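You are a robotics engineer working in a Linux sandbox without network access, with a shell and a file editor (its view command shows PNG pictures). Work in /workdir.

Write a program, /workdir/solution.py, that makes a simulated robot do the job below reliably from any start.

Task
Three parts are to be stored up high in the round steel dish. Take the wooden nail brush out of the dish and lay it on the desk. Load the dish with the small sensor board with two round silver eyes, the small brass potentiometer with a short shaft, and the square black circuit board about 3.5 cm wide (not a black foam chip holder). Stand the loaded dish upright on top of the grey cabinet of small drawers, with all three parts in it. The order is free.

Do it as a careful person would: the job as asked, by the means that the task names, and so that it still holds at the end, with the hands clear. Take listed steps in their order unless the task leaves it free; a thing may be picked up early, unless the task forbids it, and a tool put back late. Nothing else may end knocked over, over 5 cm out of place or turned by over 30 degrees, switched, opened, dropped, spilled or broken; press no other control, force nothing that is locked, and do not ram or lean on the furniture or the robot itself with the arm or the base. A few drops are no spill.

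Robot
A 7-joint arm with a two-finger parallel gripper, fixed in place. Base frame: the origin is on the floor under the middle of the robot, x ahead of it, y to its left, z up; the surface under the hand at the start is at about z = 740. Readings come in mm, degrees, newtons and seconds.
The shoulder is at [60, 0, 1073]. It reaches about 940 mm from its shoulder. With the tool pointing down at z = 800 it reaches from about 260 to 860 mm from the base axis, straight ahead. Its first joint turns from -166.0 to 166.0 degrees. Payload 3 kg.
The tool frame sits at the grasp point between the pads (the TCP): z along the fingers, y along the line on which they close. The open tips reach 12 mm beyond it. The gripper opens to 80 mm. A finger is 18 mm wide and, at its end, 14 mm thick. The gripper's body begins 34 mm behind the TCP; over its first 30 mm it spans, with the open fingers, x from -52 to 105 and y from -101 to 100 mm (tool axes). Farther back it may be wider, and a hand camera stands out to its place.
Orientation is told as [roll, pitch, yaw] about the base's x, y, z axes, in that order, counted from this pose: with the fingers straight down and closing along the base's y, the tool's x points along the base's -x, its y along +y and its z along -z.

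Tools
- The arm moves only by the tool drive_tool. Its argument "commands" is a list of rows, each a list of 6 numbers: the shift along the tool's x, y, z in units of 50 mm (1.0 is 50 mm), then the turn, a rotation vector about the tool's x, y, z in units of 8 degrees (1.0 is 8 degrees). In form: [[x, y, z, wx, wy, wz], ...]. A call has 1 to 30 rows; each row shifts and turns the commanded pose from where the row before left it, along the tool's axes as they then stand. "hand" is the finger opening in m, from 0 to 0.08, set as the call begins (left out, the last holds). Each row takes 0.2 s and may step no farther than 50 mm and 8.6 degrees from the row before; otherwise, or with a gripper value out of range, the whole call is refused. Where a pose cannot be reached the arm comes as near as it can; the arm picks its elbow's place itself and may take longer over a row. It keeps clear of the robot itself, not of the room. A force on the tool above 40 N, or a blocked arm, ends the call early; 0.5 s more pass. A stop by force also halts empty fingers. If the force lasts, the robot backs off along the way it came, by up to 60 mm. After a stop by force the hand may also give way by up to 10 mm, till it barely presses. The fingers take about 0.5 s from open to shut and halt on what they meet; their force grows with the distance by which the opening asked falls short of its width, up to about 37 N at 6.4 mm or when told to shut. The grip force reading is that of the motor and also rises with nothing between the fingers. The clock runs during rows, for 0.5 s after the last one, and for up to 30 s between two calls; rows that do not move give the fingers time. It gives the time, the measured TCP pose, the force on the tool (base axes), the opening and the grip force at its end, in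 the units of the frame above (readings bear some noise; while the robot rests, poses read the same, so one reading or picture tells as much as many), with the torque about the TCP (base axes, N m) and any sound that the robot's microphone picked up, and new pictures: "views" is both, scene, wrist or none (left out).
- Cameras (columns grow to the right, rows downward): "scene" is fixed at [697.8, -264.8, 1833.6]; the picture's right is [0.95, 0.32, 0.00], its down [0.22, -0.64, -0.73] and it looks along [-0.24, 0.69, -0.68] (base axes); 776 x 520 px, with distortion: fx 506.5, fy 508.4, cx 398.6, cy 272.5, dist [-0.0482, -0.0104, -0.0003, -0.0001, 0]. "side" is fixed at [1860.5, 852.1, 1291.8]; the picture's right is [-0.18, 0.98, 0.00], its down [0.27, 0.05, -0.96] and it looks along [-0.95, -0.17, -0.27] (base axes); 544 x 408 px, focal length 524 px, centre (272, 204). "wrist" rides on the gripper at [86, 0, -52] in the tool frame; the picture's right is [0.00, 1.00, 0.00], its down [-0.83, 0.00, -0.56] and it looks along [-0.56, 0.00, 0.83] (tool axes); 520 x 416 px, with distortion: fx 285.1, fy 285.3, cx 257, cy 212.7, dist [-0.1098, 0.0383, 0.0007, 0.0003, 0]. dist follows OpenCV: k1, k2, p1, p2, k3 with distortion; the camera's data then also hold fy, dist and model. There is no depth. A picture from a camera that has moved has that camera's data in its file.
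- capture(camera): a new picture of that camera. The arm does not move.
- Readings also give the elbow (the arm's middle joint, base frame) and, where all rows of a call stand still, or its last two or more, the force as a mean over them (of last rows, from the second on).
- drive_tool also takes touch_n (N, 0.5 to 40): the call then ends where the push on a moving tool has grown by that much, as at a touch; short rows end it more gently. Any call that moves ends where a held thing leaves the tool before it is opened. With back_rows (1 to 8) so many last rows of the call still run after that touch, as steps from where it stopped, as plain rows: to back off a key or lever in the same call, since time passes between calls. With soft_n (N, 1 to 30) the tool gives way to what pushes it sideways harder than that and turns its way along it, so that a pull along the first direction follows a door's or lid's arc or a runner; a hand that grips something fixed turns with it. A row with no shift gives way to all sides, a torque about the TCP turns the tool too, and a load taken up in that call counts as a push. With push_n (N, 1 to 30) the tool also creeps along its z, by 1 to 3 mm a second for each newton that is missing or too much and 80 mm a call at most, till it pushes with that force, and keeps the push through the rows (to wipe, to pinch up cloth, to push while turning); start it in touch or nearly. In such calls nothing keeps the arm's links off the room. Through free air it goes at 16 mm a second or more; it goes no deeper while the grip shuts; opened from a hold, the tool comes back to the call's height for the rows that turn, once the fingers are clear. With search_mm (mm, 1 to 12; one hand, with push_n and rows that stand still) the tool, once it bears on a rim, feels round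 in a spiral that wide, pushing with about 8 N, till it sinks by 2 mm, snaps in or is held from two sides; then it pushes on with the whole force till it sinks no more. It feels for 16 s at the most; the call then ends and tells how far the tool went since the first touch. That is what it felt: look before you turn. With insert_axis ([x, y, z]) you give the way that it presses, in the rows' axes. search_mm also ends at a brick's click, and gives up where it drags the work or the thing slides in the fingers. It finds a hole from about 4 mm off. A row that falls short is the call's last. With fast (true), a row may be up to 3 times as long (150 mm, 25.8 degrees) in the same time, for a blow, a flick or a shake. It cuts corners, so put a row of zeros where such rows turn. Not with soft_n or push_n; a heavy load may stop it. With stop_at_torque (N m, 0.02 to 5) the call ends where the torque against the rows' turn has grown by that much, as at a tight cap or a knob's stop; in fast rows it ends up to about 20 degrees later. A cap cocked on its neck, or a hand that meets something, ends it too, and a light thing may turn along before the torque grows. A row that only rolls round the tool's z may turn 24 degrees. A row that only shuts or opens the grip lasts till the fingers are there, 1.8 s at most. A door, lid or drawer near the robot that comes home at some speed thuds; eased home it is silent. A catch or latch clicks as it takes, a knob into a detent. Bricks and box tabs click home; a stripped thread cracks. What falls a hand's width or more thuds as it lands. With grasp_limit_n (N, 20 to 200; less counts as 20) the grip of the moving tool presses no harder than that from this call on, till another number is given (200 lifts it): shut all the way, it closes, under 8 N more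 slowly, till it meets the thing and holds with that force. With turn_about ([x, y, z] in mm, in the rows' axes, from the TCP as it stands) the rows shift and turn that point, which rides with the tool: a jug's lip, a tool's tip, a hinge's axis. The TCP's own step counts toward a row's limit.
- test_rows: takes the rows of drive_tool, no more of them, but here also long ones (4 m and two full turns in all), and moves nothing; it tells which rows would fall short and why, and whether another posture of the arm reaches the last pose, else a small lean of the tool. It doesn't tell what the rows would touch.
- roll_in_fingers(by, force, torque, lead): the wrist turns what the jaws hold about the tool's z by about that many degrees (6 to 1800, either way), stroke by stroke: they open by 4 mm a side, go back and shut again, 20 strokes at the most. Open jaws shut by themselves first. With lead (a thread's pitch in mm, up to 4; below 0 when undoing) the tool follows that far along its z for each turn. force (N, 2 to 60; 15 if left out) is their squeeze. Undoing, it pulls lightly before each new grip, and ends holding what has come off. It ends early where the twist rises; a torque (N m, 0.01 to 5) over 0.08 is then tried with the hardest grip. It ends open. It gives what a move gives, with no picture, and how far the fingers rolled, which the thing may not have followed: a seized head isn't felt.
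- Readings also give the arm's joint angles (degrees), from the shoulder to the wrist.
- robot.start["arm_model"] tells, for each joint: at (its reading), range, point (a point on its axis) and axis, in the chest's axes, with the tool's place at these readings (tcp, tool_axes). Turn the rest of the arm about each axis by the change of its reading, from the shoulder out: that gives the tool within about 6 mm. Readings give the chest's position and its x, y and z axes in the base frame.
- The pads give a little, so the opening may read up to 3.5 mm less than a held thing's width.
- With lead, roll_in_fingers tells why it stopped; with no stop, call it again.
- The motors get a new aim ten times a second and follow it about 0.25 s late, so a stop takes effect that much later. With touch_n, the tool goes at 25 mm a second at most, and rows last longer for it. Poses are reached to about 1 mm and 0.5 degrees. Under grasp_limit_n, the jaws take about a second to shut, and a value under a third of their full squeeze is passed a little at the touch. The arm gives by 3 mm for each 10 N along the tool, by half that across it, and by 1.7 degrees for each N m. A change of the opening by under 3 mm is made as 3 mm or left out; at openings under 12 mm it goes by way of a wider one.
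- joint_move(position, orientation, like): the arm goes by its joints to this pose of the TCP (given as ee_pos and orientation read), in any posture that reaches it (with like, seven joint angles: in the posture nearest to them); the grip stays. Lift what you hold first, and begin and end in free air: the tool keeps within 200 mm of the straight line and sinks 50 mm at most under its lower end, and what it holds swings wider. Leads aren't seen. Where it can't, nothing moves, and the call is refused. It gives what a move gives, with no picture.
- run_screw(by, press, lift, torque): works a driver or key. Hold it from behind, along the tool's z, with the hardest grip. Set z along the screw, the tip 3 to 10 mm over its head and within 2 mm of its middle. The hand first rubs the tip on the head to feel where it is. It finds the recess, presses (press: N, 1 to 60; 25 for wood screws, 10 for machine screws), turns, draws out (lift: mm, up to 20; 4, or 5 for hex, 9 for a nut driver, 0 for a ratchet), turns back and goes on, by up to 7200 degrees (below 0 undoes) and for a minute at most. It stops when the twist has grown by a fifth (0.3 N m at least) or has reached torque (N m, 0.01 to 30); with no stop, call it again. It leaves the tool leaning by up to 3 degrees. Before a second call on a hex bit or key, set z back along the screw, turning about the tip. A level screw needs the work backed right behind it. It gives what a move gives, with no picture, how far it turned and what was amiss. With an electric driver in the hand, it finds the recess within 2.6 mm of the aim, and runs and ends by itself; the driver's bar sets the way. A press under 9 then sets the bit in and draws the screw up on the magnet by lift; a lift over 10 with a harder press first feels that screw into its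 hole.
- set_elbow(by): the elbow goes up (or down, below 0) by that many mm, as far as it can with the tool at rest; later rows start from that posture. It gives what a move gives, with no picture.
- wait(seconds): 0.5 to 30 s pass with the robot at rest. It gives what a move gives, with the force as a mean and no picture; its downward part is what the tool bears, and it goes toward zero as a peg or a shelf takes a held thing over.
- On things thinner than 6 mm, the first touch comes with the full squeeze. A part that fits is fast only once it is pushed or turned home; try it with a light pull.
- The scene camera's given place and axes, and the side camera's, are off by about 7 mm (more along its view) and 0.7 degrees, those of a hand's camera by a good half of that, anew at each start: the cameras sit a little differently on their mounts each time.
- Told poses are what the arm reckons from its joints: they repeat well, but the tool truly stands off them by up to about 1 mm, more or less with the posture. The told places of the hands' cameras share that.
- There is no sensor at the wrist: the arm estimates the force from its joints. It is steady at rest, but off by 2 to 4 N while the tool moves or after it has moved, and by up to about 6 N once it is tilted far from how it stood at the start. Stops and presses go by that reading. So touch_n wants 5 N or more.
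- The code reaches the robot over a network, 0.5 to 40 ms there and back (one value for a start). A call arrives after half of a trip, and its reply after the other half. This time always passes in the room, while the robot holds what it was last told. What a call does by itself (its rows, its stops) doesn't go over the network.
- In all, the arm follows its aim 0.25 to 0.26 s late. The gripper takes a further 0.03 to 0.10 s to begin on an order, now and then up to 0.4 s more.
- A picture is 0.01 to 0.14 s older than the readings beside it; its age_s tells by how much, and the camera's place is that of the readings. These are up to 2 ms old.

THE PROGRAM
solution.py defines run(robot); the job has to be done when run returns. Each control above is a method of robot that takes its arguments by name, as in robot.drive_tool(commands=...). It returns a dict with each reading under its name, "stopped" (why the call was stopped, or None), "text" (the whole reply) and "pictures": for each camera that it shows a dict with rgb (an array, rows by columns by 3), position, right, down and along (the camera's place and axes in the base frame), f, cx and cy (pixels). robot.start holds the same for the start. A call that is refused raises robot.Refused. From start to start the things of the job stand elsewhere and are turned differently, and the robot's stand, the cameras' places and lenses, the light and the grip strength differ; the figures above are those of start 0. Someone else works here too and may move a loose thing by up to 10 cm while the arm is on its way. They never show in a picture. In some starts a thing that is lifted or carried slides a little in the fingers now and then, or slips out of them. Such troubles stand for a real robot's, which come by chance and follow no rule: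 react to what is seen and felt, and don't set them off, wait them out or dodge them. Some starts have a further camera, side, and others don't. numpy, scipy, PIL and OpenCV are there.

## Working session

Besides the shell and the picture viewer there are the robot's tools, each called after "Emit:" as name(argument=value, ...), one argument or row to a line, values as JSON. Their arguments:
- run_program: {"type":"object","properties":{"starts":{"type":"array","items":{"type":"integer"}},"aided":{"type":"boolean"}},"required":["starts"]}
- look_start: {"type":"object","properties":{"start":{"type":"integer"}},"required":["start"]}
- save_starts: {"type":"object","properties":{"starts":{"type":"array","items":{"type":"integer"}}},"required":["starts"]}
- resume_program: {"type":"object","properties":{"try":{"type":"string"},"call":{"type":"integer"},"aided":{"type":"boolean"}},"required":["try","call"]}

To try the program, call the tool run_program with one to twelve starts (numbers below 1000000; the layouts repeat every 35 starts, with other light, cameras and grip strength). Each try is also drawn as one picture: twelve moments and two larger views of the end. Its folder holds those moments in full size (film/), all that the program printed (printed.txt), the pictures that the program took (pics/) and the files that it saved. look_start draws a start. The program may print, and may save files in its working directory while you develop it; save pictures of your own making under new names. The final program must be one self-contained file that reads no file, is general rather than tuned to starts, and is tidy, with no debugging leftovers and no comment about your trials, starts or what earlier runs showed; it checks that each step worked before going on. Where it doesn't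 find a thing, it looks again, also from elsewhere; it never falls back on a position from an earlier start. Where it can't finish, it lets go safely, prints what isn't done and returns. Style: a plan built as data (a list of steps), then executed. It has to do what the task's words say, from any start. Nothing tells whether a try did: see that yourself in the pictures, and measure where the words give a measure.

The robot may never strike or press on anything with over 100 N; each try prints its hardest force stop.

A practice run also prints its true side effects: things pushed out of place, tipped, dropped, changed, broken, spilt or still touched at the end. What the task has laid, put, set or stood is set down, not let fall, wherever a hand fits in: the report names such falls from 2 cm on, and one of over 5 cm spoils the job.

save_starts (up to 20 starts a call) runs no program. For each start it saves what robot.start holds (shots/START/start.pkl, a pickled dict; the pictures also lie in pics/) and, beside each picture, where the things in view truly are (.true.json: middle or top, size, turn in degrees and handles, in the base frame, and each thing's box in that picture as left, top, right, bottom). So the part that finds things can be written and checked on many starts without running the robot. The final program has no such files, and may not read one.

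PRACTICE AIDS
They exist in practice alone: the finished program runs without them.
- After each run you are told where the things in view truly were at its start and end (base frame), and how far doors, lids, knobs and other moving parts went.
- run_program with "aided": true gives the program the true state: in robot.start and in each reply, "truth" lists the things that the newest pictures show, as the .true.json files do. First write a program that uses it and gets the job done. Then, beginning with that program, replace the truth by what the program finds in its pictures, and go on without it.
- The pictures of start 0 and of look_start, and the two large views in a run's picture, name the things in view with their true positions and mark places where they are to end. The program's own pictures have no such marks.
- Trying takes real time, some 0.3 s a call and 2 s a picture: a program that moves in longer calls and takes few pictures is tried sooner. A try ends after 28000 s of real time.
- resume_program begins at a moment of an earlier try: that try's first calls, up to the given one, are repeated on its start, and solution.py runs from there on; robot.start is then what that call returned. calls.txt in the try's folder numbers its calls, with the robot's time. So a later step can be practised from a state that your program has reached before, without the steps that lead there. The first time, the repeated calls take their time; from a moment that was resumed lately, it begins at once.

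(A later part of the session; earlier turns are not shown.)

```bash
cd /workdir && ls && wc -l src/* && cat src/a_head.py src/b_arm.py
```

```text
base.py
collect.py
debug.py
kin.py
lg.sh
lib.py
mk.sh
mont.py
pics
r.pkl
runs
shots
solution.py
src
start0
t1.py
t2.py
t3.py
t4.py
tab.py
v
  108 src/a_head.py
  147 src/b_arm.py
  106 src/c_view.py
   85 src/d_desk.py
  188 src/e_shapes.py
  395 src/f_job.py
 1029 total
"""Empty the steel dish, load it with three small parts and stand it on the drawer cabinet.

Lengths are mm, angles degrees. A pose is [x, y, z, roll, pitch, yaw] of the TCP in the base frame.
"""
import itertools
from collections import Counter, namedtuple
from dataclasses import dataclass, replace

import cv2
import numpy as np
from scipy import ndimage
from scipy.cluster.vq import kmeans2
from scipy.spatial.transform import Rotation

DESK_Z = 740.0
REACH = 900.0
TIP = 12.0
OPEN = 80.0
UP = np.array([0.0, 0.0, 1.0])
TOOL_DOWN = np.diag([-1.0, 1.0, -1.0])
PAD_MIDDLE = np.array([0.0, 6.0, 1.5])
CAMERA_ON_TOOL = np.array([86.0, 0.0, -52.0])


class Trouble(Exception):
    """A step did not work; it may be tried again after a new look."""


# ---------------------------------------------------------------- geometry

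def heading(angle):
    """Level unit vector(s) at this angle from the base's x."""
    a = np.radians(angle)
    return np.stack([np.cos(a), np.sin(a), np.zeros_like(a)], -1)


def turn_z(angle):
    return Rotation.from_euler("z", angle, degrees=True).as_matrix()


def axes_of(pose):
    """The tool's axes, as columns, for one pose or many."""
    return Rotation.from_euler("xyz", np.asarray(pose)[..., 3:], degrees=True).as_matrix() @ TOOL_DOWN


def in_base(pose, points):
    """Points given in the tool's frame, in the base frame, for one pose or many."""
    return np.asarray(points) @ np.swapaxes(axes_of(pose), -1, -2) + np.asarray(pose)[..., None, :3]


def shifted(pose, shift):
    out = np.array(pose, float)
    out[..., :3] += shift
    return out


def combinations(*values):
    """One array for each argument, running through all their combinations."""
    return np.array(list(itertools.product(*values)), float).T


def lattice(xs, ys, zs):
    return combinations(xs, ys, zs).T


def ramp(value, low, high):
    return np.clip((value - low) / (high - low), 0, 1).astype(np.float32)


def blur(image, sigma):
    return cv2.GaussianBlur(image.astype(np.float32), (0, 0), sigma)


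def disc(radius):
    return cv2.getStructuringElement(cv2.MORPH_ELLIPSE, (2 * max(1, int(round(radius))) + 1,) * 2)


class Grid:
    """A square, level raster: columns run along x and rows along y."""

    def __init__(self, centre, half, step):
        self.step = step
        self.size = 2 * int(round(half / step)) + 1
        self.middle = np.array(centre[:2], float)
        self.origin = self.middle - step * (self.size // 2)

    def point(self, row, col):
        return self.origin + self.step * np.stack([col, row], -1)

    def points(self):
        return self.point(*np.indices((self.size, self.size)))

    def best(self, score):
        return self.point(*np.unravel_index(np.argmax(score), score.shape))

    def cells(self, points):
        """The rows and the columns that the points fall in."""
        cell = np.rint((points[..., :2] - self.origin) / self.step).astype(int).clip(0, self.size - 1)
        return cell[..., 1], cell[..., 0]

    def draw(self, clouds):
        """The share of each cell that the convex hulls of these point clouds cover."""
        fine = np.zeros((4 * self.size, 4 * self.size), np.uint8)
        for cloud in clouds:
            corners = np.rint(4 * (cloud[:, :2] - self.origin) / self.step + 1.5).astype(np.int32)
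            cv2.fillConvexPoly(fine, cv2.convexHull(corners), 255)
        return cv2.resize(fine, (self.size, self.size), interpolation=cv2.INTER_AREA).astype(np.float32) / 255


# ---------------------------------------------------------------- the arm

class Kinematics:
    """Judges poses by the elbow-up posture that reaches them."""

    LIMITS = np.array([[-155, 155], [-90, 90], [-1, 1], [38, 170], [-75, 75], [7, 165], [-195, 105]])
    MARGINS = np.array([20, 15, 0.5, 18, 35, 14, 25])

    def __init__(self, start):
        model, chest = start["arm_model"], np.array(start["chest position"])
        self.at = np.array(model["at"])
        self.pivots = np.array(model["point"]) + chest
        self.axes = np.array(model["axis"]) / np.linalg.norm(model["axis"], axis=1)[:, None]
        self.tcp = np.array(model["tcp"]) + chest
        self.tool = np.array(model["tool_axes"]).T
        self.shoulder = self.pivots[0]

    def bearing(self, point):
        offset = np.asarray(point)[..., :2] - self.shoulder[:2]
        return np.degrees(np.arctan2(offset[..., 1], offset[..., 0]))

    def radius(self, point):
        return np.linalg.norm(np.asarray(point)[..., :2] - self.shoulder[:2], axis=-1)

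    def unwound(self, pose):
        """The pose with its yaw counted the way that the last joint can turn to it."""
        pose = np.array(pose, float)
        middle = self.bearing(pose) + 45
        pose[..., 5] = middle + (pose[..., 5] - middle + 180) % 360 - 180
        return pose

    def between(self, first, last, count):
        """Poses from first to last, on an arc round the shoulder."""
        ends = self.unwound([first, last])
        ends[:, :2] = np.column_stack([self.radius(ends), self.bearing(ends)])
        poses = np.linspace(ends[0], ends[1], count + 1)
        poses[:, :2] = self.shoulder[:2] + poses[:, :1] * heading(poses[:, 1])[:, :2]
        return poses

    def forward(self, joints):
        """The TCP's places, the tool's axes and the Jacobians for many postures."""
        turn, shift = np.tile(np.eye(3), (len(joints), 1, 1)), np.zeros((len(joints), 3))
        pivots, axes = [], []
        for pivot, axis, angle in zip(self.pivots, self.axes, np.radians(joints - self.at).T):
            pivots.append(turn @ pivot + shift)
            axes.append(turn @ axis)
            turn = turn @ Rotation.from_rotvec(angle[:, None] * axis).as_matrix()
            shift = pivots[-1] - turn @ pivot
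        place = turn @ self.tcp + shift
        columns = [np.hstack([np.cross(a, place - p) / 300, a]) for a, p in zip(axes, pivots)]
        return place, turn @ self.tool, np.stack(columns, -1)

    def strain(self, poses, slack=0.0):
        """0 for an easy pose, more near a joint's limit or a straight wrist, infinite out of reach."""
        poses = self.unwound(np.atleast_2d(poses))
        joints = np.tile([0.0, 25, 0, 105, 0, 50, 0], (len(poses), 1))
        joints[:, 0] = self.bearing(poses)
        joints[:, 6] = joints[:, 0] - poses[:, 5]
        wanted = axes_of(poses)
        for _ in range(16):
            place, axes, jacobian = self.forward(joints)
            jacobian[:, :, 2] = 0
            twist = Rotation.from_matrix(wanted @ axes.transpose(0, 2, 1)).as_rotvec()
            error = np.hstack([(poses[:, :3] - place) / 300, twist])
            normal = jacobian @ jacobian.transpose(0, 2, 1) + 1e-3 * np.eye(6)
            step = jacobian.transpose(0, 2, 1) @ np.linalg.solve(normal, error[..., None])
            joints += np.degrees(step[..., 0]).clip(-25, 25)
        room = (np.minimum(joints - self.LIMITS[:, 0], self.LIMITS[:, 1] - joints) + slack) / self.MARGINS
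        reached = (np.abs(error).max(1) < 0.004) & (room.min(1) > 0)
        return np.where(reached, ((1 - room.clip(0, 1)) ** 2).sum(1), np.inf)


class Slipped(Trouble):
    """The held thing has left the fingers."""


class Arm:
    """Moves and grips, each checked against the readings."""

    REST = [0.0] * 6

    def __init__(self, robot):
        self.robot = robot
        self.reply = robot.start
        self.model = Kinematics(robot.start)
        self.holding = False

    @property
    def pose(self):
        return self.model.unwound(self.reply["ee_pos"] + self.reply["orientation"])

    @property
    def width(self):
        return self.reply["width"]

    def drive(self, rows, **options):
        """Run the rows; True if a touch ended them."""
        for first in range(0, len(rows), 30):
            self.reply = self.robot.drive_tool(commands=rows[first:first + 30], **options)
            stopped = self.reply["stopped"] or ""
            if self.holding and ("left the tool" in stopped or self.width < 0.6):
                self.holding = False
                raise Slipped("it slipped out of the fingers")
            if stopped or "out of reach" in self.reply["text"]:
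                return bool(stopped)
        return False

    @staticmethod
    def rows_through(poses):
        back = axes_of(poses).transpose(0, 2, 1)
        shifts = back[:-1] @ np.diff(poses[:, :3], axis=0)[..., None]
        turns = Rotation.from_matrix(back[:-1] @ axes_of(poses[1:])).as_rotvec(degrees=True)
        return np.hstack([shifts[..., 0] / 50, turns / 8]).tolist()

    def rows_to(self, pose, step):
        way = self.model.between(self.pose, pose, 20)
        fastest = 20 * np.linalg.norm(np.diff(way[:, :3], axis=0), axis=1).max()
        count = 1 + int(max(fastest / step, np.abs(way[-1, 3:] - way[0, 3:]).sum() / min(7.5, step / 4)))
        return self.rows_through(self.model.between(self.pose, pose, count))

    def can_follow(self, poses):
        """Ask the robot itself, which also knows of its own body."""
        some = np.unique(np.linspace(0, len(poses) - 1, 31).round().astype(int))
        return "short by" not in self.robot.test_rows(commands=self.rows_through(poses[some]))["text"]

    def move(self, pose, step=40.0):
        """Go through free air to the pose."""
        if self.drive(self.rows_to(pose, step) + [self.REST]):
            raise Trouble("the arm met something on its way")
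        if np.linalg.norm(self.pose[:3] - pose[:3]) > 8:
            raise Trouble("the arm fell short of its aim")

    def feel(self, pose, step=2.5):
        """Creep to the pose; True if the tool touched something on the way."""
        return self.drive(self.rows_to(pose, step), touch_n=5)

    def set_fingers(self, opening):
        self.holding = False
        self.drive([self.REST] * 3, hand=float(np.clip(opening, 0, OPEN)) / 1000)

    def raise_elbow(self):
        """Bring a drifted elbow back up, which keeps the wrist from flipping over."""
        joints = self.reply["joint angles"]
        if abs(joints[2] * np.sin(np.radians(joints[1]))) > 3 or abs(joints[2]) > 45:
            self.reply = self.robot.set_elbow(by=150)
```

```bash
cd /workdir && cat src/f_job.py
```

```text
# ---------------------------------------------------------------- looking and moving about

class Workplace:
    """What is known of the desk and the things on it, and the way round them."""

    ABOVE_ALL = DESK_Z + 370
    BOWL = Grid((0, 0), 100, 2.0)

    def __init__(self, robot):
        self.robot, self.arm = robot, Arm(robot)
        self.model = self.arm.model
        self.grid = Grid(self.model.shoulder, REACH + 140, 4.0)
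        self.wood = self.mount = self.desk = None
        self.overview, self.recent = [], []
        self.known = {}
        self.cover = np.zeros((self.BOWL.size, self.BOWL.size), bool)
        self.load_points = np.zeros((0, 3))

    def reliefs(self, without=None):
        """The desk with all that stands on it, and the dish with what lies in it."""
        if not self.desk:
            return []
        heights = self.desk.heights()
        for thing, sighting in self.known.items():
            if thing not in (without, DISH):
                top = sighting.place[2] + thing.shape.height - DESK_Z
                heights = np.maximum(heights, top * (self.grid.draw([sighting.corners()]) > 0.3))
        if DISH not in self.known:
            return [Relief(self.grid, heights)]
        place, radius = self.known[DISH].place, np.linalg.norm(self.BOWL.points(), axis=2)
        wall = (radius > FLOOR_RADIUS) & (radius < RIM_RADIUS + 2) & (without is not DISH)
        bowl = np.maximum(self.cover * (FLOOR_HEIGHT + 15), wall * RIM_HEIGHT * ramp(radius, 44, RIM_RADIUS - 4))
        return [Relief(self.grid, heights), Relief(Grid(place, 100, self.BOWL.step), bowl)]

    def crowding(self, poses, opening, reliefs):
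        held = self.load_points if self.arm.holding else np.zeros((0, 3))
        points = in_base(poses, np.vstack([hand_points(opening), held]))
        return sum((relief.crowding(points) for relief in reliefs), np.zeros(len(poses)))

    def routes(self, goal):
        """Ways to the goal: straight, or over the top at some height, there also drawn in to an easy radius."""
        ends = np.array([self.arm.pose, goal])
        yield [goal]
        radius = self.model.radius(ends)[:, None]
        for rise, (least, most) in itertools.product((0, 30, 80, 180, 300), ((0, 2000), (420, 720), (480, 600))):
            over = ends.copy()
            over[:, 2] = min(ends[:, 2].max() + rise, max(ends[:, 2].max(), self.ABOVE_ALL + 20))
            over[:, :2] += (ends[:, :2] - self.model.shoulder[:2]) * (radius.clip(least, most) / radius - 1)
            yield [*over, goal]

    def route_to(self, goal, reliefs):
        """The clearest and shortest way that the arm can follow, or None."""
        best, least = None, np.inf
        for route in self.routes(goal):
            legs = zip([self.arm.pose] + route, route)
            poses = np.vstack([self.model.between(a, b, 2 + int(np.abs(b - a).max() / 15)) for a, b in legs])
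            length = np.linalg.norm(np.diff(poses[:, :3], axis=0), axis=1).sum()
            cost = length / 100 + self.crowding(shifted(poses, -10 * UP), self.arm.width, reliefs).sum()
            if cost < least:
                strain = self.model.strain(poses, slack=4)
                if cost + strain.max() < least and self.arm.can_follow(poses):
                    best, least = route, cost + strain.max()
        return best

    def go_to_best(self, poses, costs):
        """Travel to the cheapest of the poses that there is a way to, and give its index."""
        reliefs = self.reliefs()
        for index in np.argsort(costs)[:8]:
            route = np.isfinite(costs[index]) and self.route_to(self.model.unwound(poses[index]), reliefs)
            if route:
                for pose in route:
                    self.arm.move(pose, step=22 if self.arm.holding else 42)
                    self.arm.raise_elbow()
                return index
        raise Trouble("the arm has no way there")

    def go_to_view(self, target, distance, lowest=DESK_Z, turn=None, steep=0.1):
        """Bring the hand camera over the target, as steeply as it goes, and not to where it has just been."""
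        turns, pitch, aim, scale = combinations(range(-90, 181, 18), range(-30, 31, 6), (22, 34), (0.8, 1, 1.25))
        poses = np.zeros((len(turns), 6))
        poses[:, 4], poses[:, 5] = pitch, self.model.bearing(target) + turns
        axes, aim = axes_of(poses), np.radians(aim)
        ray = axes[..., 2] * np.cos(aim)[:, None] - axes[..., 0] * np.sin(aim)[:, None]
        camera = target - distance * scale[:, None] * ray
        poses[:, :3] = camera - axes @ CAMERA_ON_TOOL
        costs = self.model.strain(poses) + np.where(poses[:, 2] < lowest, np.inf, 4 * np.abs(scale - 1))
        costs += steep * np.degrees(np.arccos(-ray[:, 2].clip(-1, 1)))
        costs += np.abs(poses[:, 5] - self.arm.pose[5]) / 100 if turn is None else np.abs(turns - turn) / 30
        costs += self.crowding(shifted(poses, -25 * UP), OPEN, self.reliefs())
        for view in self.recent[-2:]:
            costs += 3 * (1 - ramp(np.linalg.norm(camera - view.place, axis=1), 0, 0.3 * distance))
        self.go_to_best(poses, costs)

    def picture(self):
        return self.robot.capture(camera="wrist")["pictures"]["wrist"], self.arm.pose, self.arm.width

    def view_from(self, picture, pose, opening):
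        view = View(picture, self.wood)
        view.place = view.place + view.axes @ self.mount
        for side in (-1, 1):
            view.hide(in_base(pose, finger_points(opening, [side]) * (1.4, 1, 1)))
        if self.arm.holding:
            view.hide(in_base(pose, self.load_points))
        return view

    def look(self):
        self.recent = self.recent[-1:] + [self.view_from(*self.picture())]
        self.desk.carve(self.recent[-1])
        return self.recent[-1:]

    def desk_within_reach(self):
        """Points on the desk, from the robot's right to its left."""
        first_sight = (View(self.robot.start["pictures"][name]) for name in ("scene", "wrist"))
        spots = self.grid.points()[self.desk.core if self.desk else bare_wood(self.grid, list(first_sight), 0.3)]
        spots = spots[self.model.radius(spots) < REACH]
        return spots[np.argsort(self.model.bearing(spots))]

    def survey(self):
        """Take pictures of all of the desk that is within reach, from above everything on it."""
        spots, count = self.desk_within_reach(), 8 if self.desk else 6
        spots = kmeans2(spots, spots[(2 * np.arange(count) + 1) * len(spots) // (2 * count)], minit="matrix")[0]
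        pictures = []
        for spot, turn in zip(spots[np.argsort(-self.model.bearing(spots))], itertools.cycle((-20, 60, 10, 90))):
            self.go_to_view(np.r_[spot, DESK_Z], 470, self.ABOVE_ALL, turn)
            pictures.append(self.picture())
        if not self.desk:
            self.wood = wood_colour(np.vstack([picture["rgb"] for picture, _, _ in pictures]))
            self.mount = mount_shift([View(picture, self.wood) for picture, _, _ in pictures], *pictures[-1][1:])
        self.overview = [self.view_from(*picture) for picture in pictures]
        self.desk = Desk(self.grid, self.overview)
        for view in self.overview:
            self.desk.carve(view)
        for sighting in self.known.values():
            self.desk.clear(sighting)

    def note(self, thing, sighting):
        self.known[thing] = sighting
        self.desk.clear(sighting)

    def spot(self, thing, views, near, half):
        """The thing's sighting within half of near, or None."""
        found = [thing.shape.identify(views, rough) for rough in thing.shape.find(views, near, half)[:2]]
        return max((fit for fit in found if fit.score >= thing.least_score), key=lambda fit: fit.score, default=None)

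    def inspect(self, thing, place):
        """Look for the thing round about a place, from close by and from farther off; True if it is there."""
        close = 175 + 1.4 * thing.shape.radius
        for distance in (close, close + 120):
            self.go_to_view(place + thing.shape.height * UP, distance)
            sighting = self.spot(thing, self.look(), place, 130)
            if sighting and (distance > close or np.linalg.norm(sighting.place - place) > 45):
                self.go_to_view(sighting.place + thing.shape.height * UP, close)
                sighting = self.spot(thing, self.look(), sighting.place, 130)
            if sighting:
                self.note(thing, sighting)
                return True
        return False

    def guesses(self, thing, views, beyond):
        """Places on the desk, or so far beyond the wood, that look like the thing, the likeliest first."""
        found = thing.shape.find(views, np.r_[self.grid.middle, DESK_Z], REACH + 80, lambda points: (
            (self.model.radius(points) < REACH + 80) & (self.desk.away[self.grid.cells(points)] < beyond)))
        return [sighting.place for sighting in found[:4] if sighting.score > 0.55 * thing.least_score]

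    def locate(self, thing):
        """Find the thing on the desk: where it last was, where the overview suggests, or by a new overview."""
        if thing in self.known and self.inspect(thing, np.r_[self.known[thing].place[:2], DESK_Z]):
            return
        for again in (False, True):
            if again:
                self.survey()
            if any(self.inspect(thing, place) for place in self.guesses(thing, self.overview, 12)):
                return
        raise Trouble(f"the {thing.name} is not to be seen")

    def confirm(self, thing):
        """A last look from where the hand is; gives how far the thing lies from where it was expected."""
        before, views = self.known[thing], self.look()
        rough = thing.shape.fit(views, before.place, 26, 2.0, before.yaw + np.arange(-18, 19, 6.0))
        now = thing.shape.refine(views, rough)
        if now.score < 0.8 * thing.least_score or np.linalg.norm(now.place - before.place) > 22:
            raise Trouble(f"the {thing.name} is no longer where it was")
        self.note(thing, now)
        return now.place - before.place

    def measure_cover(self):
        """Mark what lies on the smooth floor of the dish, in the newest picture, and give its area."""
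        place = self.known[DISH].place
        strength, _ = self.recent[-1].edges(Grid(place, 100, self.BOWL.step), place[2] + FLOOR_HEIGHT + 4)
        floor = np.linalg.norm(self.BOWL.points(), axis=2) < FLOOR_RADIUS - 7
        marked = ndimage.binary_fill_holes(ndimage.binary_closing((strength > 0.12 ** 2) & floor, disc(1)))
        self.cover = ndimage.binary_opening(marked, disc(2))
        return self.cover.sum() * self.BOWL.step ** 2


# ---------------------------------------------------------------- the job

def backed_off(poses, distance):
    return shifted(poses, -distance * axes_of(poses)[..., 2])


class Job(Workplace):
    """The steps of the plan. Each raises Trouble if it did not work, and can then be begun again."""

    HOVER = 58.0

    def __init__(self, robot):
        super().__init__(robot)
        self.done, self.handled = set(), set()
        self.covered, self.sweep = 0.0, []
        self.grasp = None

    def grasps(self, thing):
        """Poses that take hold of the thing, and their costs."""
        sighting = self.known[thing]
        if thing is DISH:
            side, sign = combinations(range(0, 360, 10), (-1, 1))
            places = sighting.place + (RIM_RADIUS - 3.7) * heading(side) + (RIM_HEIGHT - 7.5) * UP
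            poses = np.column_stack([places, -sign * WALL_LEAN, 0 * side, side - 90 * sign])
            shelving = {roll: self.shelf_poses(roll)[1].min() for roll in np.unique(poses[:, 3])}
            costs = np.array([shelving[roll] for roll in poses[:, 3]])
        else:
            turn, pitch = combinations((0, 180), range(-20, 21, 5))
            poses = np.column_stack([np.tile(sighting.place, (len(turn), 1)), 0 * turn, pitch, sighting.yaw + turn])
            poses = backed_off(poses, 8)
            poses[:, 2] += thing.tip_height + sighting.place[2] - in_base(poses, finger_points(0))[..., 2].min(1)
            costs = np.abs(pitch) / 10
        costs += self.model.strain(poses) + self.model.strain(backed_off(poses, self.HOVER))
        return poses, costs + self.crowding(poses, thing.opening, self.reliefs(without=thing))

    def pick_up(self, thing):
        poses, costs = self.grasps(thing)
        self.arm.set_fingers(thing.opening)
        choice = self.go_to_best(backed_off(poses, self.HOVER), costs)
        self.confirm(thing)
        grasp = self.grasps(thing)[0][choice]
        self.arm.move(backed_off(grasp, self.HOVER - 6))
        if self.arm.feel(grasp) and self.arm.pose[2] > grasp[2] + thing.leeway:
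            raise Trouble(f"the hand met something over the {thing.name}")
        self.handled.add(thing)
        self.arm.set_fingers(0)
        if not thing.widths[0] < self.arm.width < thing.widths[1]:
            self.let_go(thing.opening)
            raise Trouble(f"the fingers missed the {thing.name}")
        self.grasp, self.taken = self.arm.pose, self.known.pop(thing)
        corners = np.vstack([self.taken.place, self.taken.corners(), (self.taken.corners() + self.taken.place) / 2])
        self.load_points = (corners - grasp[:3]) @ axes_of(grasp)
        self.arm.holding = True
        self.arm.move(shifted(self.grasp, 45 * UP), step=12)

    def let_go(self, opening):
        self.arm.set_fingers(opening)
        self.arm.move(backed_off(self.arm.pose, self.HOVER), step=12)

    def carry_over(self, places, costs, opening, height):
        """Carry the held thing to over the best of these places, and give the pose that would set it down there."""
        index, tilt, yaw = combinations(range(len(places)), range(-20, 21, 10), range(0, 360, 20))
        index = index.astype(int)
        poses = np.column_stack([places[index], 0 * yaw, self.grasp[4] + tilt, self.grasp[5] + yaw])
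        poses[:, :3] -= axes_of(poses) @ self.load_points[0]
        costs = costs[index] + np.abs(tilt) / 10 + np.abs(self.model.unwound(poses)[:, 5] - self.arm.pose[5]) / 150
        costs += self.model.strain(poses) + self.crowding(poses, opening, self.reliefs())
        choice = self.go_to_best(shifted(poses, height * UP), costs)
        return poses[choice], places[index[choice]]

    def set_down(self, pose, opening):
        """Lower the held thing until it rests, and let go of it."""
        self.arm.move(np.r_[pose[:2], self.arm.pose[2], pose[3:]])
        if not self.arm.feel(shifted(pose, -12 * UP)) or self.arm.pose[2] > pose[2] + 20:
            raise Trouble("it did not come to rest where it should")
        self.let_go(opening)

    def shelf_poses(self, roll):
        """Poses that stand the dish, held by its rim with this roll, on the cabinet, and their costs."""
        cabinet = self.known[CABINET]
        along, yaw = combinations(range(-100, 101, 20), range(0, 360, 10))
        places = cabinet.place + along[:, None] * heading(cabinet.yaw) + CABINET.shape.height * UP
        places += (RIM_RADIUS - 3.7) * heading(yaw - 90 * np.sign(roll)) + (RIM_HEIGHT - 7.5) * UP
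        poses = np.column_stack([places, np.full(len(yaw), roll), 0 * yaw, yaw])
        return poses, self.model.strain(poses) + self.model.strain(shifted(poses, 40 * UP)) + np.abs(along) / 100

    def find_cabinet(self, cabinet):
        """Sweep the desk from high up, then measure the likeliest plain top from two sides."""
        def view_of(place, distance, turn=None):
            self.go_to_view(np.r_[place[:2], DESK_Z + cabinet.shape.height], distance, self.ABOVE_ALL + 20, turn, 0.03)
            return self.look()[0]

        bearings = self.model.bearing(self.desk_within_reach())
        self.sweep += [view_of(self.model.shoulder + 720 * heading(bearing), 470, turn=0)
                       for bearing in np.linspace(*np.percentile(bearings, (8, 92)), 4 + len(self.sweep) // 4)]
        for place in self.guesses(cabinet, self.sweep, 140):
            sighting = self.spot(cabinet, [view_of(place, 380), view_of(place, 440)], place, 150)
            if sighting:
                return self.note(cabinet, sighting)
        raise Trouble("the cabinet is not to be seen")

    def unload(self, brush):
        if not self.arm.holding:
            self.locate(DISH)
            inside = self.spot(brush, self.recent[-1:], self.known[DISH].place + FLOOR_HEIGHT * UP, 40)
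            self.note(brush, inside) if inside else self.locate(brush)
            self.pick_up(brush)
        pose, place = self.carry_over(*self.free_places(), brush.opening, 50)
        view, under = self.look()[0], Grid(place, 50, 2.0)
        if view.flatten(view.looks["solid"] * view.seen, under, DESK_Z).mean() > 0.06:
            self.desk.empty[:, self.grid.draw([under.points().reshape(-1, 2)]) > 0.5] = False
            raise Trouble("something lies where the brush was to go")
        self.set_down(pose, brush.opening)
        self.known[brush] = replace(self.taken, place=place, yaw=pose[5])
        self.confirm(brush)

    def free_places(self):
        """Bare places on the desk, not far from the dish, and their costs."""
        bare = np.isinf(self.reliefs()[0].layers[0][0]) & self.desk.core
        to_dish = np.linalg.norm(self.grid.points() - self.known[DISH].place[:2], axis=2)
        room = np.minimum(ndimage.distance_transform_edt(bare) * self.grid.step, to_dish - RIM_RADIUS - 25)
        costs = np.where(self.desk.middle & (room > 55), to_dish / 300 - np.minimum(room, 120) / 15, np.inf)[::6, ::6]
        best = np.argsort(costs.ravel())[:40]
        spots = self.grid.points()[::6, ::6].reshape(-1, 2)[best]
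        return np.column_stack([spots, np.full(len(best), DESK_Z)]), costs.ravel()[best]

    def in_dish(self, part):
        """True if the dish holds about so much more than it did as the part would add."""
        self.locate(DISH)
        area = self.measure_cover()
        if part not in self.handled or area < self.covered + 0.4 * part.area:
            self.covered = self.covered if part in self.handled else area
            return False
        self.covered = area
        return True

    def load(self, part):
        if self.arm.holding:
            self.locate(DISH)
        elif self.in_dish(part):
            return
        else:
            self.locate(part)
            self.pick_up(part)
        rims, rim_costs = self.grasps(DISH)
        offsets = lattice(range(-32, 33, 8), range(-32, 33, 8), [FLOOR_HEIGHT])
        places = self.known[DISH].place + offsets[np.hypot(*offsets[:, :2].T) < 35]
        opening = self.arm.width + 10
        pose, _ = self.carry_over(places, -np.linalg.norm(places - rims[np.argmin(rim_costs), :3], axis=1) / 30,
                                  opening, 70)
        self.set_down(shifted(pose, self.confirm(DISH)), opening)
        if not self.in_dish(part):
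            raise Trouble(f"the {part.name} is not to be seen in the dish")

    def shelve(self, dish):
        if not self.arm.holding:
            self.locate(dish)
            self.pick_up(dish)
        poses, costs = self.shelf_poses(np.sign(self.grasp[3]) * WALL_LEAN)
        pose = poses[self.go_to_best(shifted(poses, 40 * UP), costs)]
        self.set_down(pose, dish.opening)
        top = self.known[CABINET].place + CABINET.shape.height * UP
        if not self.spot(dish, self.look(), top, 130):
            raise Trouble("the dish is not to be seen on the cabinet")

    def recover(self, thing, trouble):
        if isinstance(trouble, Slipped):
            self.known[thing] = replace(self.taken, place=np.r_[in_base(self.arm.pose, self.load_points)[0, :2], DESK_Z])
        self.arm.move(shifted(self.arm.pose, 30 * UP))
        self.arm.raise_elbow()


Step = namedtuple("Step", "words action thing")
PLAN = [
    Step("survey the desk", lambda job, _: job.survey(), None),
    Step("find the cabinet", Job.find_cabinet, CABINET),
    Step("lay the nail brush on the desk", Job.unload, BRUSH),
    *(Step(f"put the {part.name} in the dish", Job.load, part) for part in PARTS),
    Step("stand the dish on the cabinet", Job.shelve, DISH),
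]
TRIES = 5


def run(robot):
    job, failures = Job(robot), Counter()
    while left := [step for step in PLAN if step.thing not in job.done]:
        step = left[0]
        try:
            step.action(job, step.thing)
            job.done.add(step.thing)
        except (Trouble, robot.Refused) as trouble:
            print(f"Trying to {step.words}: {trouble}.")
            failures[step] += 1
            job.recover(step.thing, trouble)
            if failures[step] == TRIES:
                print("Not done: " + "; ".join(step.words for step in left) + ".")
                return
    print("Done: the brush lies on the desk and the loaded dish stands on the cabinet.")
```

```bash
cd /workdir && cat src/c_view.py src/d_desk.py src/e_shapes.py
```

```text
# ---------------------------------------------------------------- pictures

def colour_channels(rgb):
    """Warmth (red over blue), tint (green over the others) and brightness, all as logarithms."""
    log = np.log(blur(rgb, 0.7) + 8)
    red, green, blue = log.transpose(2, 0, 1)
    return np.dstack([red - blue, green - 0.55 * red - 0.45 * blue, log.mean(2)])


def wood_colour(rgb):
    """The colour channels of the desk: the commonest bright and warm colour in the picture."""
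    pixels = colour_channels(rgb).reshape(-1, 3)
    pixels = pixels[np.abs(pixels[:, 1] - 0.035) < 0.06]
    votes, edges = np.histogram(pixels[:, 0], 65, (0.25, 0.9), weights=np.exp(2 * pixels[:, 2]))
    warmth = edges[np.argmax(ndimage.gaussian_filter1d(votes, 4) * np.exp(5 * edges[1:]))]
    pixels = pixels[np.abs(pixels[:, 0] - warmth) < 0.06]
    return np.median(pixels[pixels[:, 2] > np.median(pixels[:, 2])], axis=0)


class View:
    """An undistorted picture with its camera, and what each pixel looks like."""

    BORDER = 20

    def __init__(self, picture, wood=None):
        axes = np.column_stack([picture[name] for name in ("right", "down", "along")])
        self.axes = Rotation.from_matrix(axes).as_matrix()
        self.place = np.array(picture["position"], float)
        lens = np.array([[picture["f"], 0, picture["cx"]], [0, picture.get("fy", picture["f"]), picture["cy"]],
                         [0, 0, 1.0]])
        self.lens = lens + [[0, 0, self.BORDER], [0, 0, self.BORDER], [0, 0, 0]]
        rows, cols = picture["rgb"].shape[:2]
        maps = cv2.initUndistortRectifyMap(lens, np.array(picture.get("dist", np.zeros(5)), float), None, self.lens,
                                           (cols + 2 * self.BORDER, rows + 2 * self.BORDER), cv2.CV_32FC1)
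        self.rgb = cv2.remap(picture["rgb"], *maps, cv2.INTER_CUBIC, borderMode=cv2.BORDER_REPLICATE)
        self.seen = (cv2.remap(np.ones((rows, cols), np.float32), *maps, cv2.INTER_LINEAR) > 0.99).astype(np.float32)
        self.colour = colour_channels(self.rgb)
        self.looks = self.classify(wood_colour(picture["rgb"]) if wood is None else wood)

    def classify(self, wood):
        """Compare each pixel with the wood round about it, which follows shadows and sheen."""
        overall = change = self.colour - wood
        for tolerance in ([0.13, 0.05, 0.8], [0.09, 0.05, 0.5], [0.08, 0.05, 0.4]):
            bare = cv2.erode((np.abs(change) < tolerance).all(2).astype(np.float32), np.ones((7, 7)))
            weighted = np.dstack([self.colour * bare[..., None], bare])
            coarse = cv2.resize(weighted, None, fx=0.25, fy=0.25, interpolation=cv2.INTER_AREA)
            local = cv2.resize(blur(coarse, 3) + 0.03 * blur(coarse, 12), bare.shape[::-1])
            change = self.colour - (local[..., :3] + 0.001 * wood) / (local[..., 3:] + 0.001)
        warmth, tint, light = change.transpose(2, 0, 1)
        solid = np.maximum.reduce([ramp(-warmth, 0.07, 0.25), ramp(warmth, 0.12, 0.3), ramp(-light, 0.35, 0.85),
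                                   ramp(np.abs(tint), 0.05, 0.11)])
        return {"solid": solid, "wood": 1 - solid, "lit wood": (1 - solid) * (overall[..., 2] > -0.55),
                "brass": ramp(warmth, 0.08, 0.3) * ramp(tint, 0.0, 0.07), "beech": ramp(overall[..., 0], -0.12, 0.33)}

    def pixels(self, points):
        ray = (points - self.place) @ self.axes @ self.lens.T
        return ray[..., :2] / np.maximum(ray[..., 2:], 1e-3)

    def sees(self, points):
        """True if nearly all of the points are in plain sight."""
        return ndimage.map_coordinates(self.seen, self.pixels(points)[:, ::-1].T, order=0).mean() > 0.9

    def hide(self, corners):
        """Leave out what lies behind this convex body."""
        outline = cv2.convexHull(self.pixels(corners).clip(-3000, 3000).astype(np.int32))
        cv2.fillConvexPoly(self.seen, outline, 0)

    def cast(self, points, z):
        """Where the points are seen against the level plane at z."""
        ray = points - self.place
        return self.place[:2] + ray[..., :2] * (z - self.place[2]) / ray[..., 2:]

    def warp(self, grid, z):
        """The homography from a grid's cells, at the height z, to the pixels."""
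        to_world = np.array([[grid.step, 0, grid.origin[0]], [0, grid.step, grid.origin[1]], [0, 0, z]])
        to_world[:, 2] -= self.place
        return self.lens @ self.axes.T @ to_world

    def flatten(self, image, grid, z):
        """The image as it falls on the level plane at z."""
        return cv2.warpPerspective(image, self.warp(grid, z), (grid.size, grid.size),
                                   flags=cv2.INTER_LINEAR | cv2.WARP_INVERSE_MAP)

    def edges(self, grid, z):
        """The colour's slope on the level plane at z: its square, and that as a vector with its angle doubled."""
        pixel = np.linalg.norm(self.place - np.r_[grid.middle, z]) / self.lens[0, 0] / grid.step
        flat = blur(self.flatten(blur(self.colour, min(1.0, 0.5 / pixel)), grid, z), max(0.8, 0.7 * pixel))
        dy, dx = np.array(np.gradient(flat, axis=(0, 1))) * max(1, pixel)
        return (dx * dx + dy * dy).sum(2), np.dstack([(dx * dx - dy * dy).sum(2), 2 * (dx * dy).sum(2)])


def mount_shift(views, pose, opening):
    """How far the hand camera sits from its told place, in its own axes, judged by the two dark finger pads."""
    view, backlit = views[-1], np.max([view.colour[..., 2] for view in views], 0)
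    pads = in_base(pose, [PAD_MIDDLE * (1, side, 1) + (0, side * opening / 2, 0) for side in (-1, 1)])
    across = []
    for col, row in np.rint(view.pixels(pads)).astype(int):
        window = backlit[row - 60:row + 61, col - 60:col + 61]
        dark = blur(ramp(np.percentile(window, 70) - window, 0.35, 0.6), 13)[30:-30, 30:-30]
        down, right = ndimage.center_of_mass(np.maximum(dark - 0.93 * dark.max(), 1e-9))
        ray = view.axes @ np.linalg.solve(view.lens, [col - 30 + right, row - 30 + down, 1])
        across.append(np.eye(3) - np.outer(ray, ray) / (ray @ ray))
    place = np.linalg.solve(across[0] + across[1], across[0] @ pads[0] + across[1] @ pads[1])
    return ((place - view.place) @ view.axes).clip(-12, 12)


# ---------------------------------------------------------------- the desk and the room above it

def finger_points(opening, sides=(-1, 1)):
    """Points on the fingers, in the tool's frame."""
    return np.vstack([lattice((-9, 0, 9), side * (opening / 2 + np.linspace(inner, outer, 3)), [z]) for side in sides
                      for z, inner, outer in ((TIP, 0, 14), (-2, 0, 16), (-16, 4, 27), (-30, 10, 40))])


def hand_points(opening):
    """Points on the underside of the fingers, the gripper's body, its camera and the wrist."""
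    return np.vstack([
        finger_points(opening),
        lattice(np.linspace(-27, 27, 4), np.linspace(-94, 94, 13), [-34]),
        lattice((-33, -11, 11, 33), (-101, 101), [-40]),
        lattice((-52, -40), (-22, 0, 22), [-42]),
        lattice((75, 94), (-22, 0, 22), [-46]), lattice([106], (-22, 0, 22), [-55]),
        110 * heading(np.arange(0, 360, 30.0)) - 140 * UP])


class Relief:
    """Heights over the desk, to judge how near a pose comes to things."""

    def __init__(self, grid, heights):
        self.grid, self.layers = grid, []
        for margin, weight in ((3, 0.3), (8, 0.08), (16, 0.02)):
            grown = cv2.dilate(heights.astype(np.float32), disc(margin / grid.step))
            self.layers.append((np.where(grown > 0, DESK_Z + grown, -np.inf), margin, weight))

    def crowding(self, points):
        """A cost for each set of points: 0 if all are well clear."""
        cells = self.grid.cells(points)
        return sum(weight * ramp(top[cells] - points[..., 2], -margin, 8).sum(-1) for top, margin, weight in self.layers)


def bare_wood(grid, views, share):
    """The largest stretch of the desk's plane that this share of the views shows as wood."""
    wood = sum(view.flatten(view.looks["lit wood"] * view.seen, grid, DESK_Z) for view in views)
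    seen = sum(view.flatten(view.seen, grid, DESK_Z) for view in views)
    labels, count = ndimage.label(ndimage.binary_opening(wood > share * np.maximum(seen, 1), np.ones((9, 9))))
    if not count:
        raise Trouble("the desk is not in sight")
    return labels == 1 + np.argmax(np.bincount(labels.ravel())[1:])


class Desk:
    """The desk's outline, and the space above it that the pictures have shown to be empty."""

    LEVELS = np.r_[np.arange(0, 72, 4), np.arange(80, 330, 20)].astype(float)
    LOW = LEVELS < 72

    def __init__(self, grid, views):
        self.grid = grid
        corners = cv2.boxPoints(cv2.minAreaRect(grid.points()[bare_wood(grid, views, 0.55)].astype(np.float32)))
        self.top = grid.draw([corners])
        self.middle = grid.draw([0.72 * corners + 0.28 * corners.mean(0)]) > 0.5
        self.core = cv2.erode(self.top, disc(2)) > 0.5
        away, self.nearest = ndimage.distance_transform_edt(~self.core, return_indices=True)
        self.away = away * grid.step
        self.empty = np.zeros((len(self.LEVELS), grid.size, grid.size), bool)
        self.doubtful = np.zeros_like(self.empty)

    def carve(self, view):
        """All that lies on a line of sight to bare wood is empty; what lies beside the desk is disregarded."""
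        over = cv2.warpPerspective(self.core.astype(np.float32), view.warp(self.grid, DESK_Z), view.seen.shape[::-1])
        view.looks["solid"] = over * view.looks["solid"] + 0.35 * (1 - over)
        wood = cv2.erode((view.looks["wood"] > 0.6) * view.seen, np.ones((2, 2)))
        layers = np.dstack([wood, over * view.seen])
        for empty, doubtful, level in zip(self.empty, self.doubtful, DESK_Z + self.LEVELS):
            if level < view.place[2] - 40:
                flat = view.flatten(layers, self.grid, level) > 0.7
                empty |= flat[..., 0]
                doubtful |= flat[..., 1]

    def clear(self, sighting):
        """Take a thing of known shape out of the record of unknown ones."""
        self.empty[:, cv2.dilate(self.grid.draw([sighting.corners()]), disc(8 / self.grid.step)) > 0.5] = True

    def heights(self):
        """How high unknown things may stand or hang over each cell; beyond the edge, as high as at the edge."""
        tops = np.r_[self.LEVELS, self.LEVELS[-1]].astype(np.float32)
        standing = tops[np.cumprod(~self.empty, 0, dtype=np.uint8).sum(0)]
        hanging = ((self.doubtful & ~self.empty)[self.LOW] * tops[1:][self.LOW, None, None]).max(0)
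        return np.maximum(standing, hanging)[tuple(self.nearest)] * (self.away < 200)


# ---------------------------------------------------------------- shapes and how they are found

def box(half_x, half_y, low, high):
    return lattice((-half_x, half_x), (-half_y, half_y), (low, high))


def post(radius, low, high, x=0.0, y=0.0):
    """An upright cylinder."""
    ring = radius * heading(np.arange(0, 360, 20.0)) + (x, y, 0)
    return np.vstack([ring + low * UP, ring + high * UP])


def roller(radius, first, last, z):
    """A cylinder that lies along y."""
    return post(radius, first, last, y=z)[:, [0, 2, 1]]


@dataclass
class Sighting:
    """A shape's foot point and turn, and how well it fits the pictures there."""
    shape: "Shape"
    place: np.ndarray
    yaw: float
    score: float

    def corners(self):
        return self.shape.corners @ turn_z(self.yaw).T + self.place


class Shape:
    """Something to be matched against pictures, on level ground at a known height."""

    radius, height, period, guesses = 0.0, 0.0, 360, 1

    def fit(self, views, near, half, step, yaws):
        grid = Grid(near, half + self.radius + 12, step)
        scores = self.scores(views, grid, near[2], yaws)
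        scores[:, np.abs(grid.points() - near[:2]).max(2) > half] = -1
        best = np.argmax(scores.max((1, 2)))
        return Sighting(self, np.r_[grid.best(scores[best]), near[2]], yaws[best], float(scores[best].max()))

    def find(self, views, near, half, allowed=None):
        """Sightings within half of near, the best first."""
        grid = Grid(near, half + self.radius + 12, max(4.0, self.radius / 30))
        promise = self.promise(views, grid, near[2])
        wanted = (promise == ndimage.maximum_filter(promise, 7)) & (np.abs(grid.points() - near[:2]).max(2) <= half)
        if allowed:
            wanted &= allowed(grid.points())
        spots = grid.points()[wanted][np.argsort(-promise[wanted])[:self.guesses]]
        found = [self.fit(views, np.r_[spot, near[2]], 14, grid.step / 2, self.turns) for spot in spots]
        return sorted(found, key=lambda sighting: -sighting.score)

    def refine(self, views, rough):
        yaws = rough.yaw + np.linspace(-0.7, 0.7, 11) * self.period / len(self.turns)
        return self.fit(views, rough.place, 5, 0.5 + self.radius / 150, yaws)

    def identify(self, views, rough):
        """The exact fit, with all doubts about a rough one settled."""
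        return self.refine(views, rough)


class Body(Shape):
    """Convex pieces, matched by their silhouettes; each layer is (weight, look, pieces)."""

    def __init__(self, period, *layers):
        self.period, self.turns, self.guesses = period, np.arange(0, period, 12.0), 8
        self.layers = layers
        self.corners = np.vstack([piece for _, _, pieces in layers for piece in pieces])
        self.radius, self.height = np.hypot(*self.corners[:, :2].T).max(), self.corners[:, 2].max()

    def promise(self, views, grid, ground):
        """High where a blob of the right size and look lies."""
        level, size = ground + self.height / 2, self.radius / grid.step
        total, count = 0.0, 0.2
        for view in views:
            look = sum(weight * view.looks[name] for weight, name, _ in self.layers)
            look, seen = view.flatten(look, grid, level), view.flatten(view.seen, grid, level)
            seen *= np.linalg.norm(grid.points() - view.place[:2], axis=2) < 1.2 * (view.place[2] - level)
            total += seen * (blur(look, 0.4 * size) - 1.3 * blur(look, 1.1 * size))
            count += seen
        return total / count

    def scores(self, views, grid, ground, yaws):
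        """In the nearest view: the look inside the silhouette less that in a band round it."""
        level, centre = ground + self.height / 2, np.r_[grid.middle, ground]
        views = [view for view in views if view.sees(centre + post(0.8 * self.radius, 0, self.height))]
        scores = np.zeros((len(yaws), grid.size, grid.size), np.float32)
        if not views:
            return scores
        view = min(views, key=lambda view: np.linalg.norm(view.place - centre))
        patch = Grid(centre, self.radius + 0.6 * self.height + 6, grid.step)
        for weight, name, pieces in self.layers:
            look = view.flatten(view.looks[name], grid, level)
            for score, yaw in zip(scores, yaws):
                inside = patch.draw([view.cast(piece @ turn_z(yaw).T + centre, level) for piece in pieces])
                round_it = cv2.dilate(inside, disc(4.5 / grid.step)) - inside
                kernel = inside / inside.sum() - round_it / round_it.sum()
                score += weight * cv2.filter2D(look, -1, kernel)
        return scores


class Board(Body):
    """The nearly square circuit board, which is a little wider than the foam chip holders."""

    FOAM = Body(180, (1, "solid", [box(13, 17, 0, 8)]))

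    def identify(self, views, rough):
        """Its rows of components run along its x; they tell its turn better than its sides do."""
        turned = [replace(rough, yaw=rough.yaw + quarter) for quarter in (0, 90)]
        grid = Grid(rough.place, 12, 0.7)
        strength, direction = views[-1].edges(grid, rough.place[2] + 6)
        grain = (direction / (strength[..., None] + 0.1 ** 2)).mean((0, 1))
        best = max((self.refine(views, guess) for guess in turned),
                   key=lambda fit: fit.score - 0.5 * grain @ heading(2 * fit.yaw)[:2])
        foam = max(self.FOAM.refine(views, guess).score for guess in turned)
        return best if best.score > foam else replace(best, score=0.0)


class Outline(Shape):
    """A level, closed line at a height, matched by the edges along it and, if it is plain, by their lack within."""

    def __init__(self, period, height, corners, plain):
        self.period, self.turns, self.guesses = period, np.arange(0, period, 4.0), 4
        self.height, self.corners, self.plain = height, corners, plain
        self.radius = np.hypot(*corners[:, :2].T).max()
        sides = np.roll(corners, -1, 0) - corners
        self.points = np.vstack([corner + np.arange(0, 1, 1 / np.linalg.norm(side))[:, None] * side
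                                 for corner, side in zip(corners, sides)])

    def promise(self, views, grid, ground):
        return self.scores(views, grid, ground, self.turns).max(0)

    def scores(self, views, grid, ground, yaws):
        level, total, count = ground + self.height, 0.0, 0.1
        for view in views:
            strength, direction = view.edges(grid, level)
            busy = np.maximum(strength / (strength + 0.05 ** 2), view.flatten(view.looks["wood"], grid, level))
            seen = cv2.erode(view.flatten(view.seen, grid, level), np.ones((5, 5)))[..., None]
            total += seen * np.dstack([direction / (strength[..., None] + 0.02 ** 2), busy])
            count += seen
        along_x, along_diagonal, busy = cv2.split(((total + (0, 0, 0.03)) / count).astype(np.float32))
        patch, scores = Grid((0, 0), self.radius + 4, grid.step), []
        for yaw in yaws:
            points = self.points @ turn_z(yaw).T
            dx, dy, _ = (np.roll(points, -1, 0) - points).T
            line = np.zeros((patch.size, patch.size, 3), np.float32)
            np.add.at(line, patch.cells(points), -heading(2 * np.degrees(np.arctan2(dy, dx))) / len(points))
            within = patch.draw([0.85 * points])
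            scores.append(cv2.filter2D(along_x, -1, line[..., 0]) + cv2.filter2D(along_diagonal, -1, line[..., 1])
                          - (cv2.filter2D(busy, -1, within / within.sum()) if self.plain else 0))
        return np.array(scores)


# ---------------------------------------------------------------- the things of the job

@dataclass(frozen=True)
class Thing:
    """The fingers close along the shape's y, with their tips this high over its foot, onto one of these widths."""
    name: str
    shape: Shape
    least_score: float
    opening: float = 0.0
    tip_height: float = 0.0
    widths: tuple = ()
    leeway: float = 5.0
    area: float = 0.0


RIM_RADIUS, RIM_HEIGHT, FLOOR_RADIUS, FLOOR_HEIGHT, WALL_LEAN = 74.0, 42.0, 58.0, 14.0, 20.0
POT_CASE = roller(8.3, -10.5, -2.5, 8.3)
BRUSH_BACK = np.vstack([post(10, 22, 34, x, y) for x in (-37, 37) for y in (-8, 8)])

CABINET = Thing("cabinet", Outline(180, 300, box(200, 80, 0, 0)[[0, 2, 6, 4]], plain=True), 0.42)
DISH = Thing("dish", Outline(1, RIM_HEIGHT, RIM_RADIUS * heading(np.arange(0, 360, 6.0)), plain=False), 0.55,
             opening=26, widths=(1, 8))
BRUSH = Thing("nail brush", Body(180, (1, "beech", [BRUSH_BACK])), 0.25,
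              opening=58, tip_height=12, widths=(26, 44), leeway=36)
SENSOR = Thing("sensor board", Body(180, (1, "solid", [box(10, 22.5, 0, 3), post(8, 0, 14, y=-13.3),
                                                       post(8, 0, 14, y=13.3)])), 0.66,
               opening=60, tip_height=1.5, widths=(34, 48), area=900)
BOARD = Thing("black board", Board(180, (1, "solid", [box(16, 17, 0, 2), box(12, 9, 0, 8)])), 0.68,
              opening=50, tip_height=1.5, widths=(14, 37), area=1050)
POT = Thing("potentiometer", Body(360, (0.6, "solid", [POT_CASE, roller(3.3, -2.5, 10.5, 8)]),
                                  (0.4, "brass", [POT_CASE])), 0.48,
            opening=38, tip_height=2, widths=(6, 26), area=220)
PARTS = (SENSOR, BOARD, POT)
```

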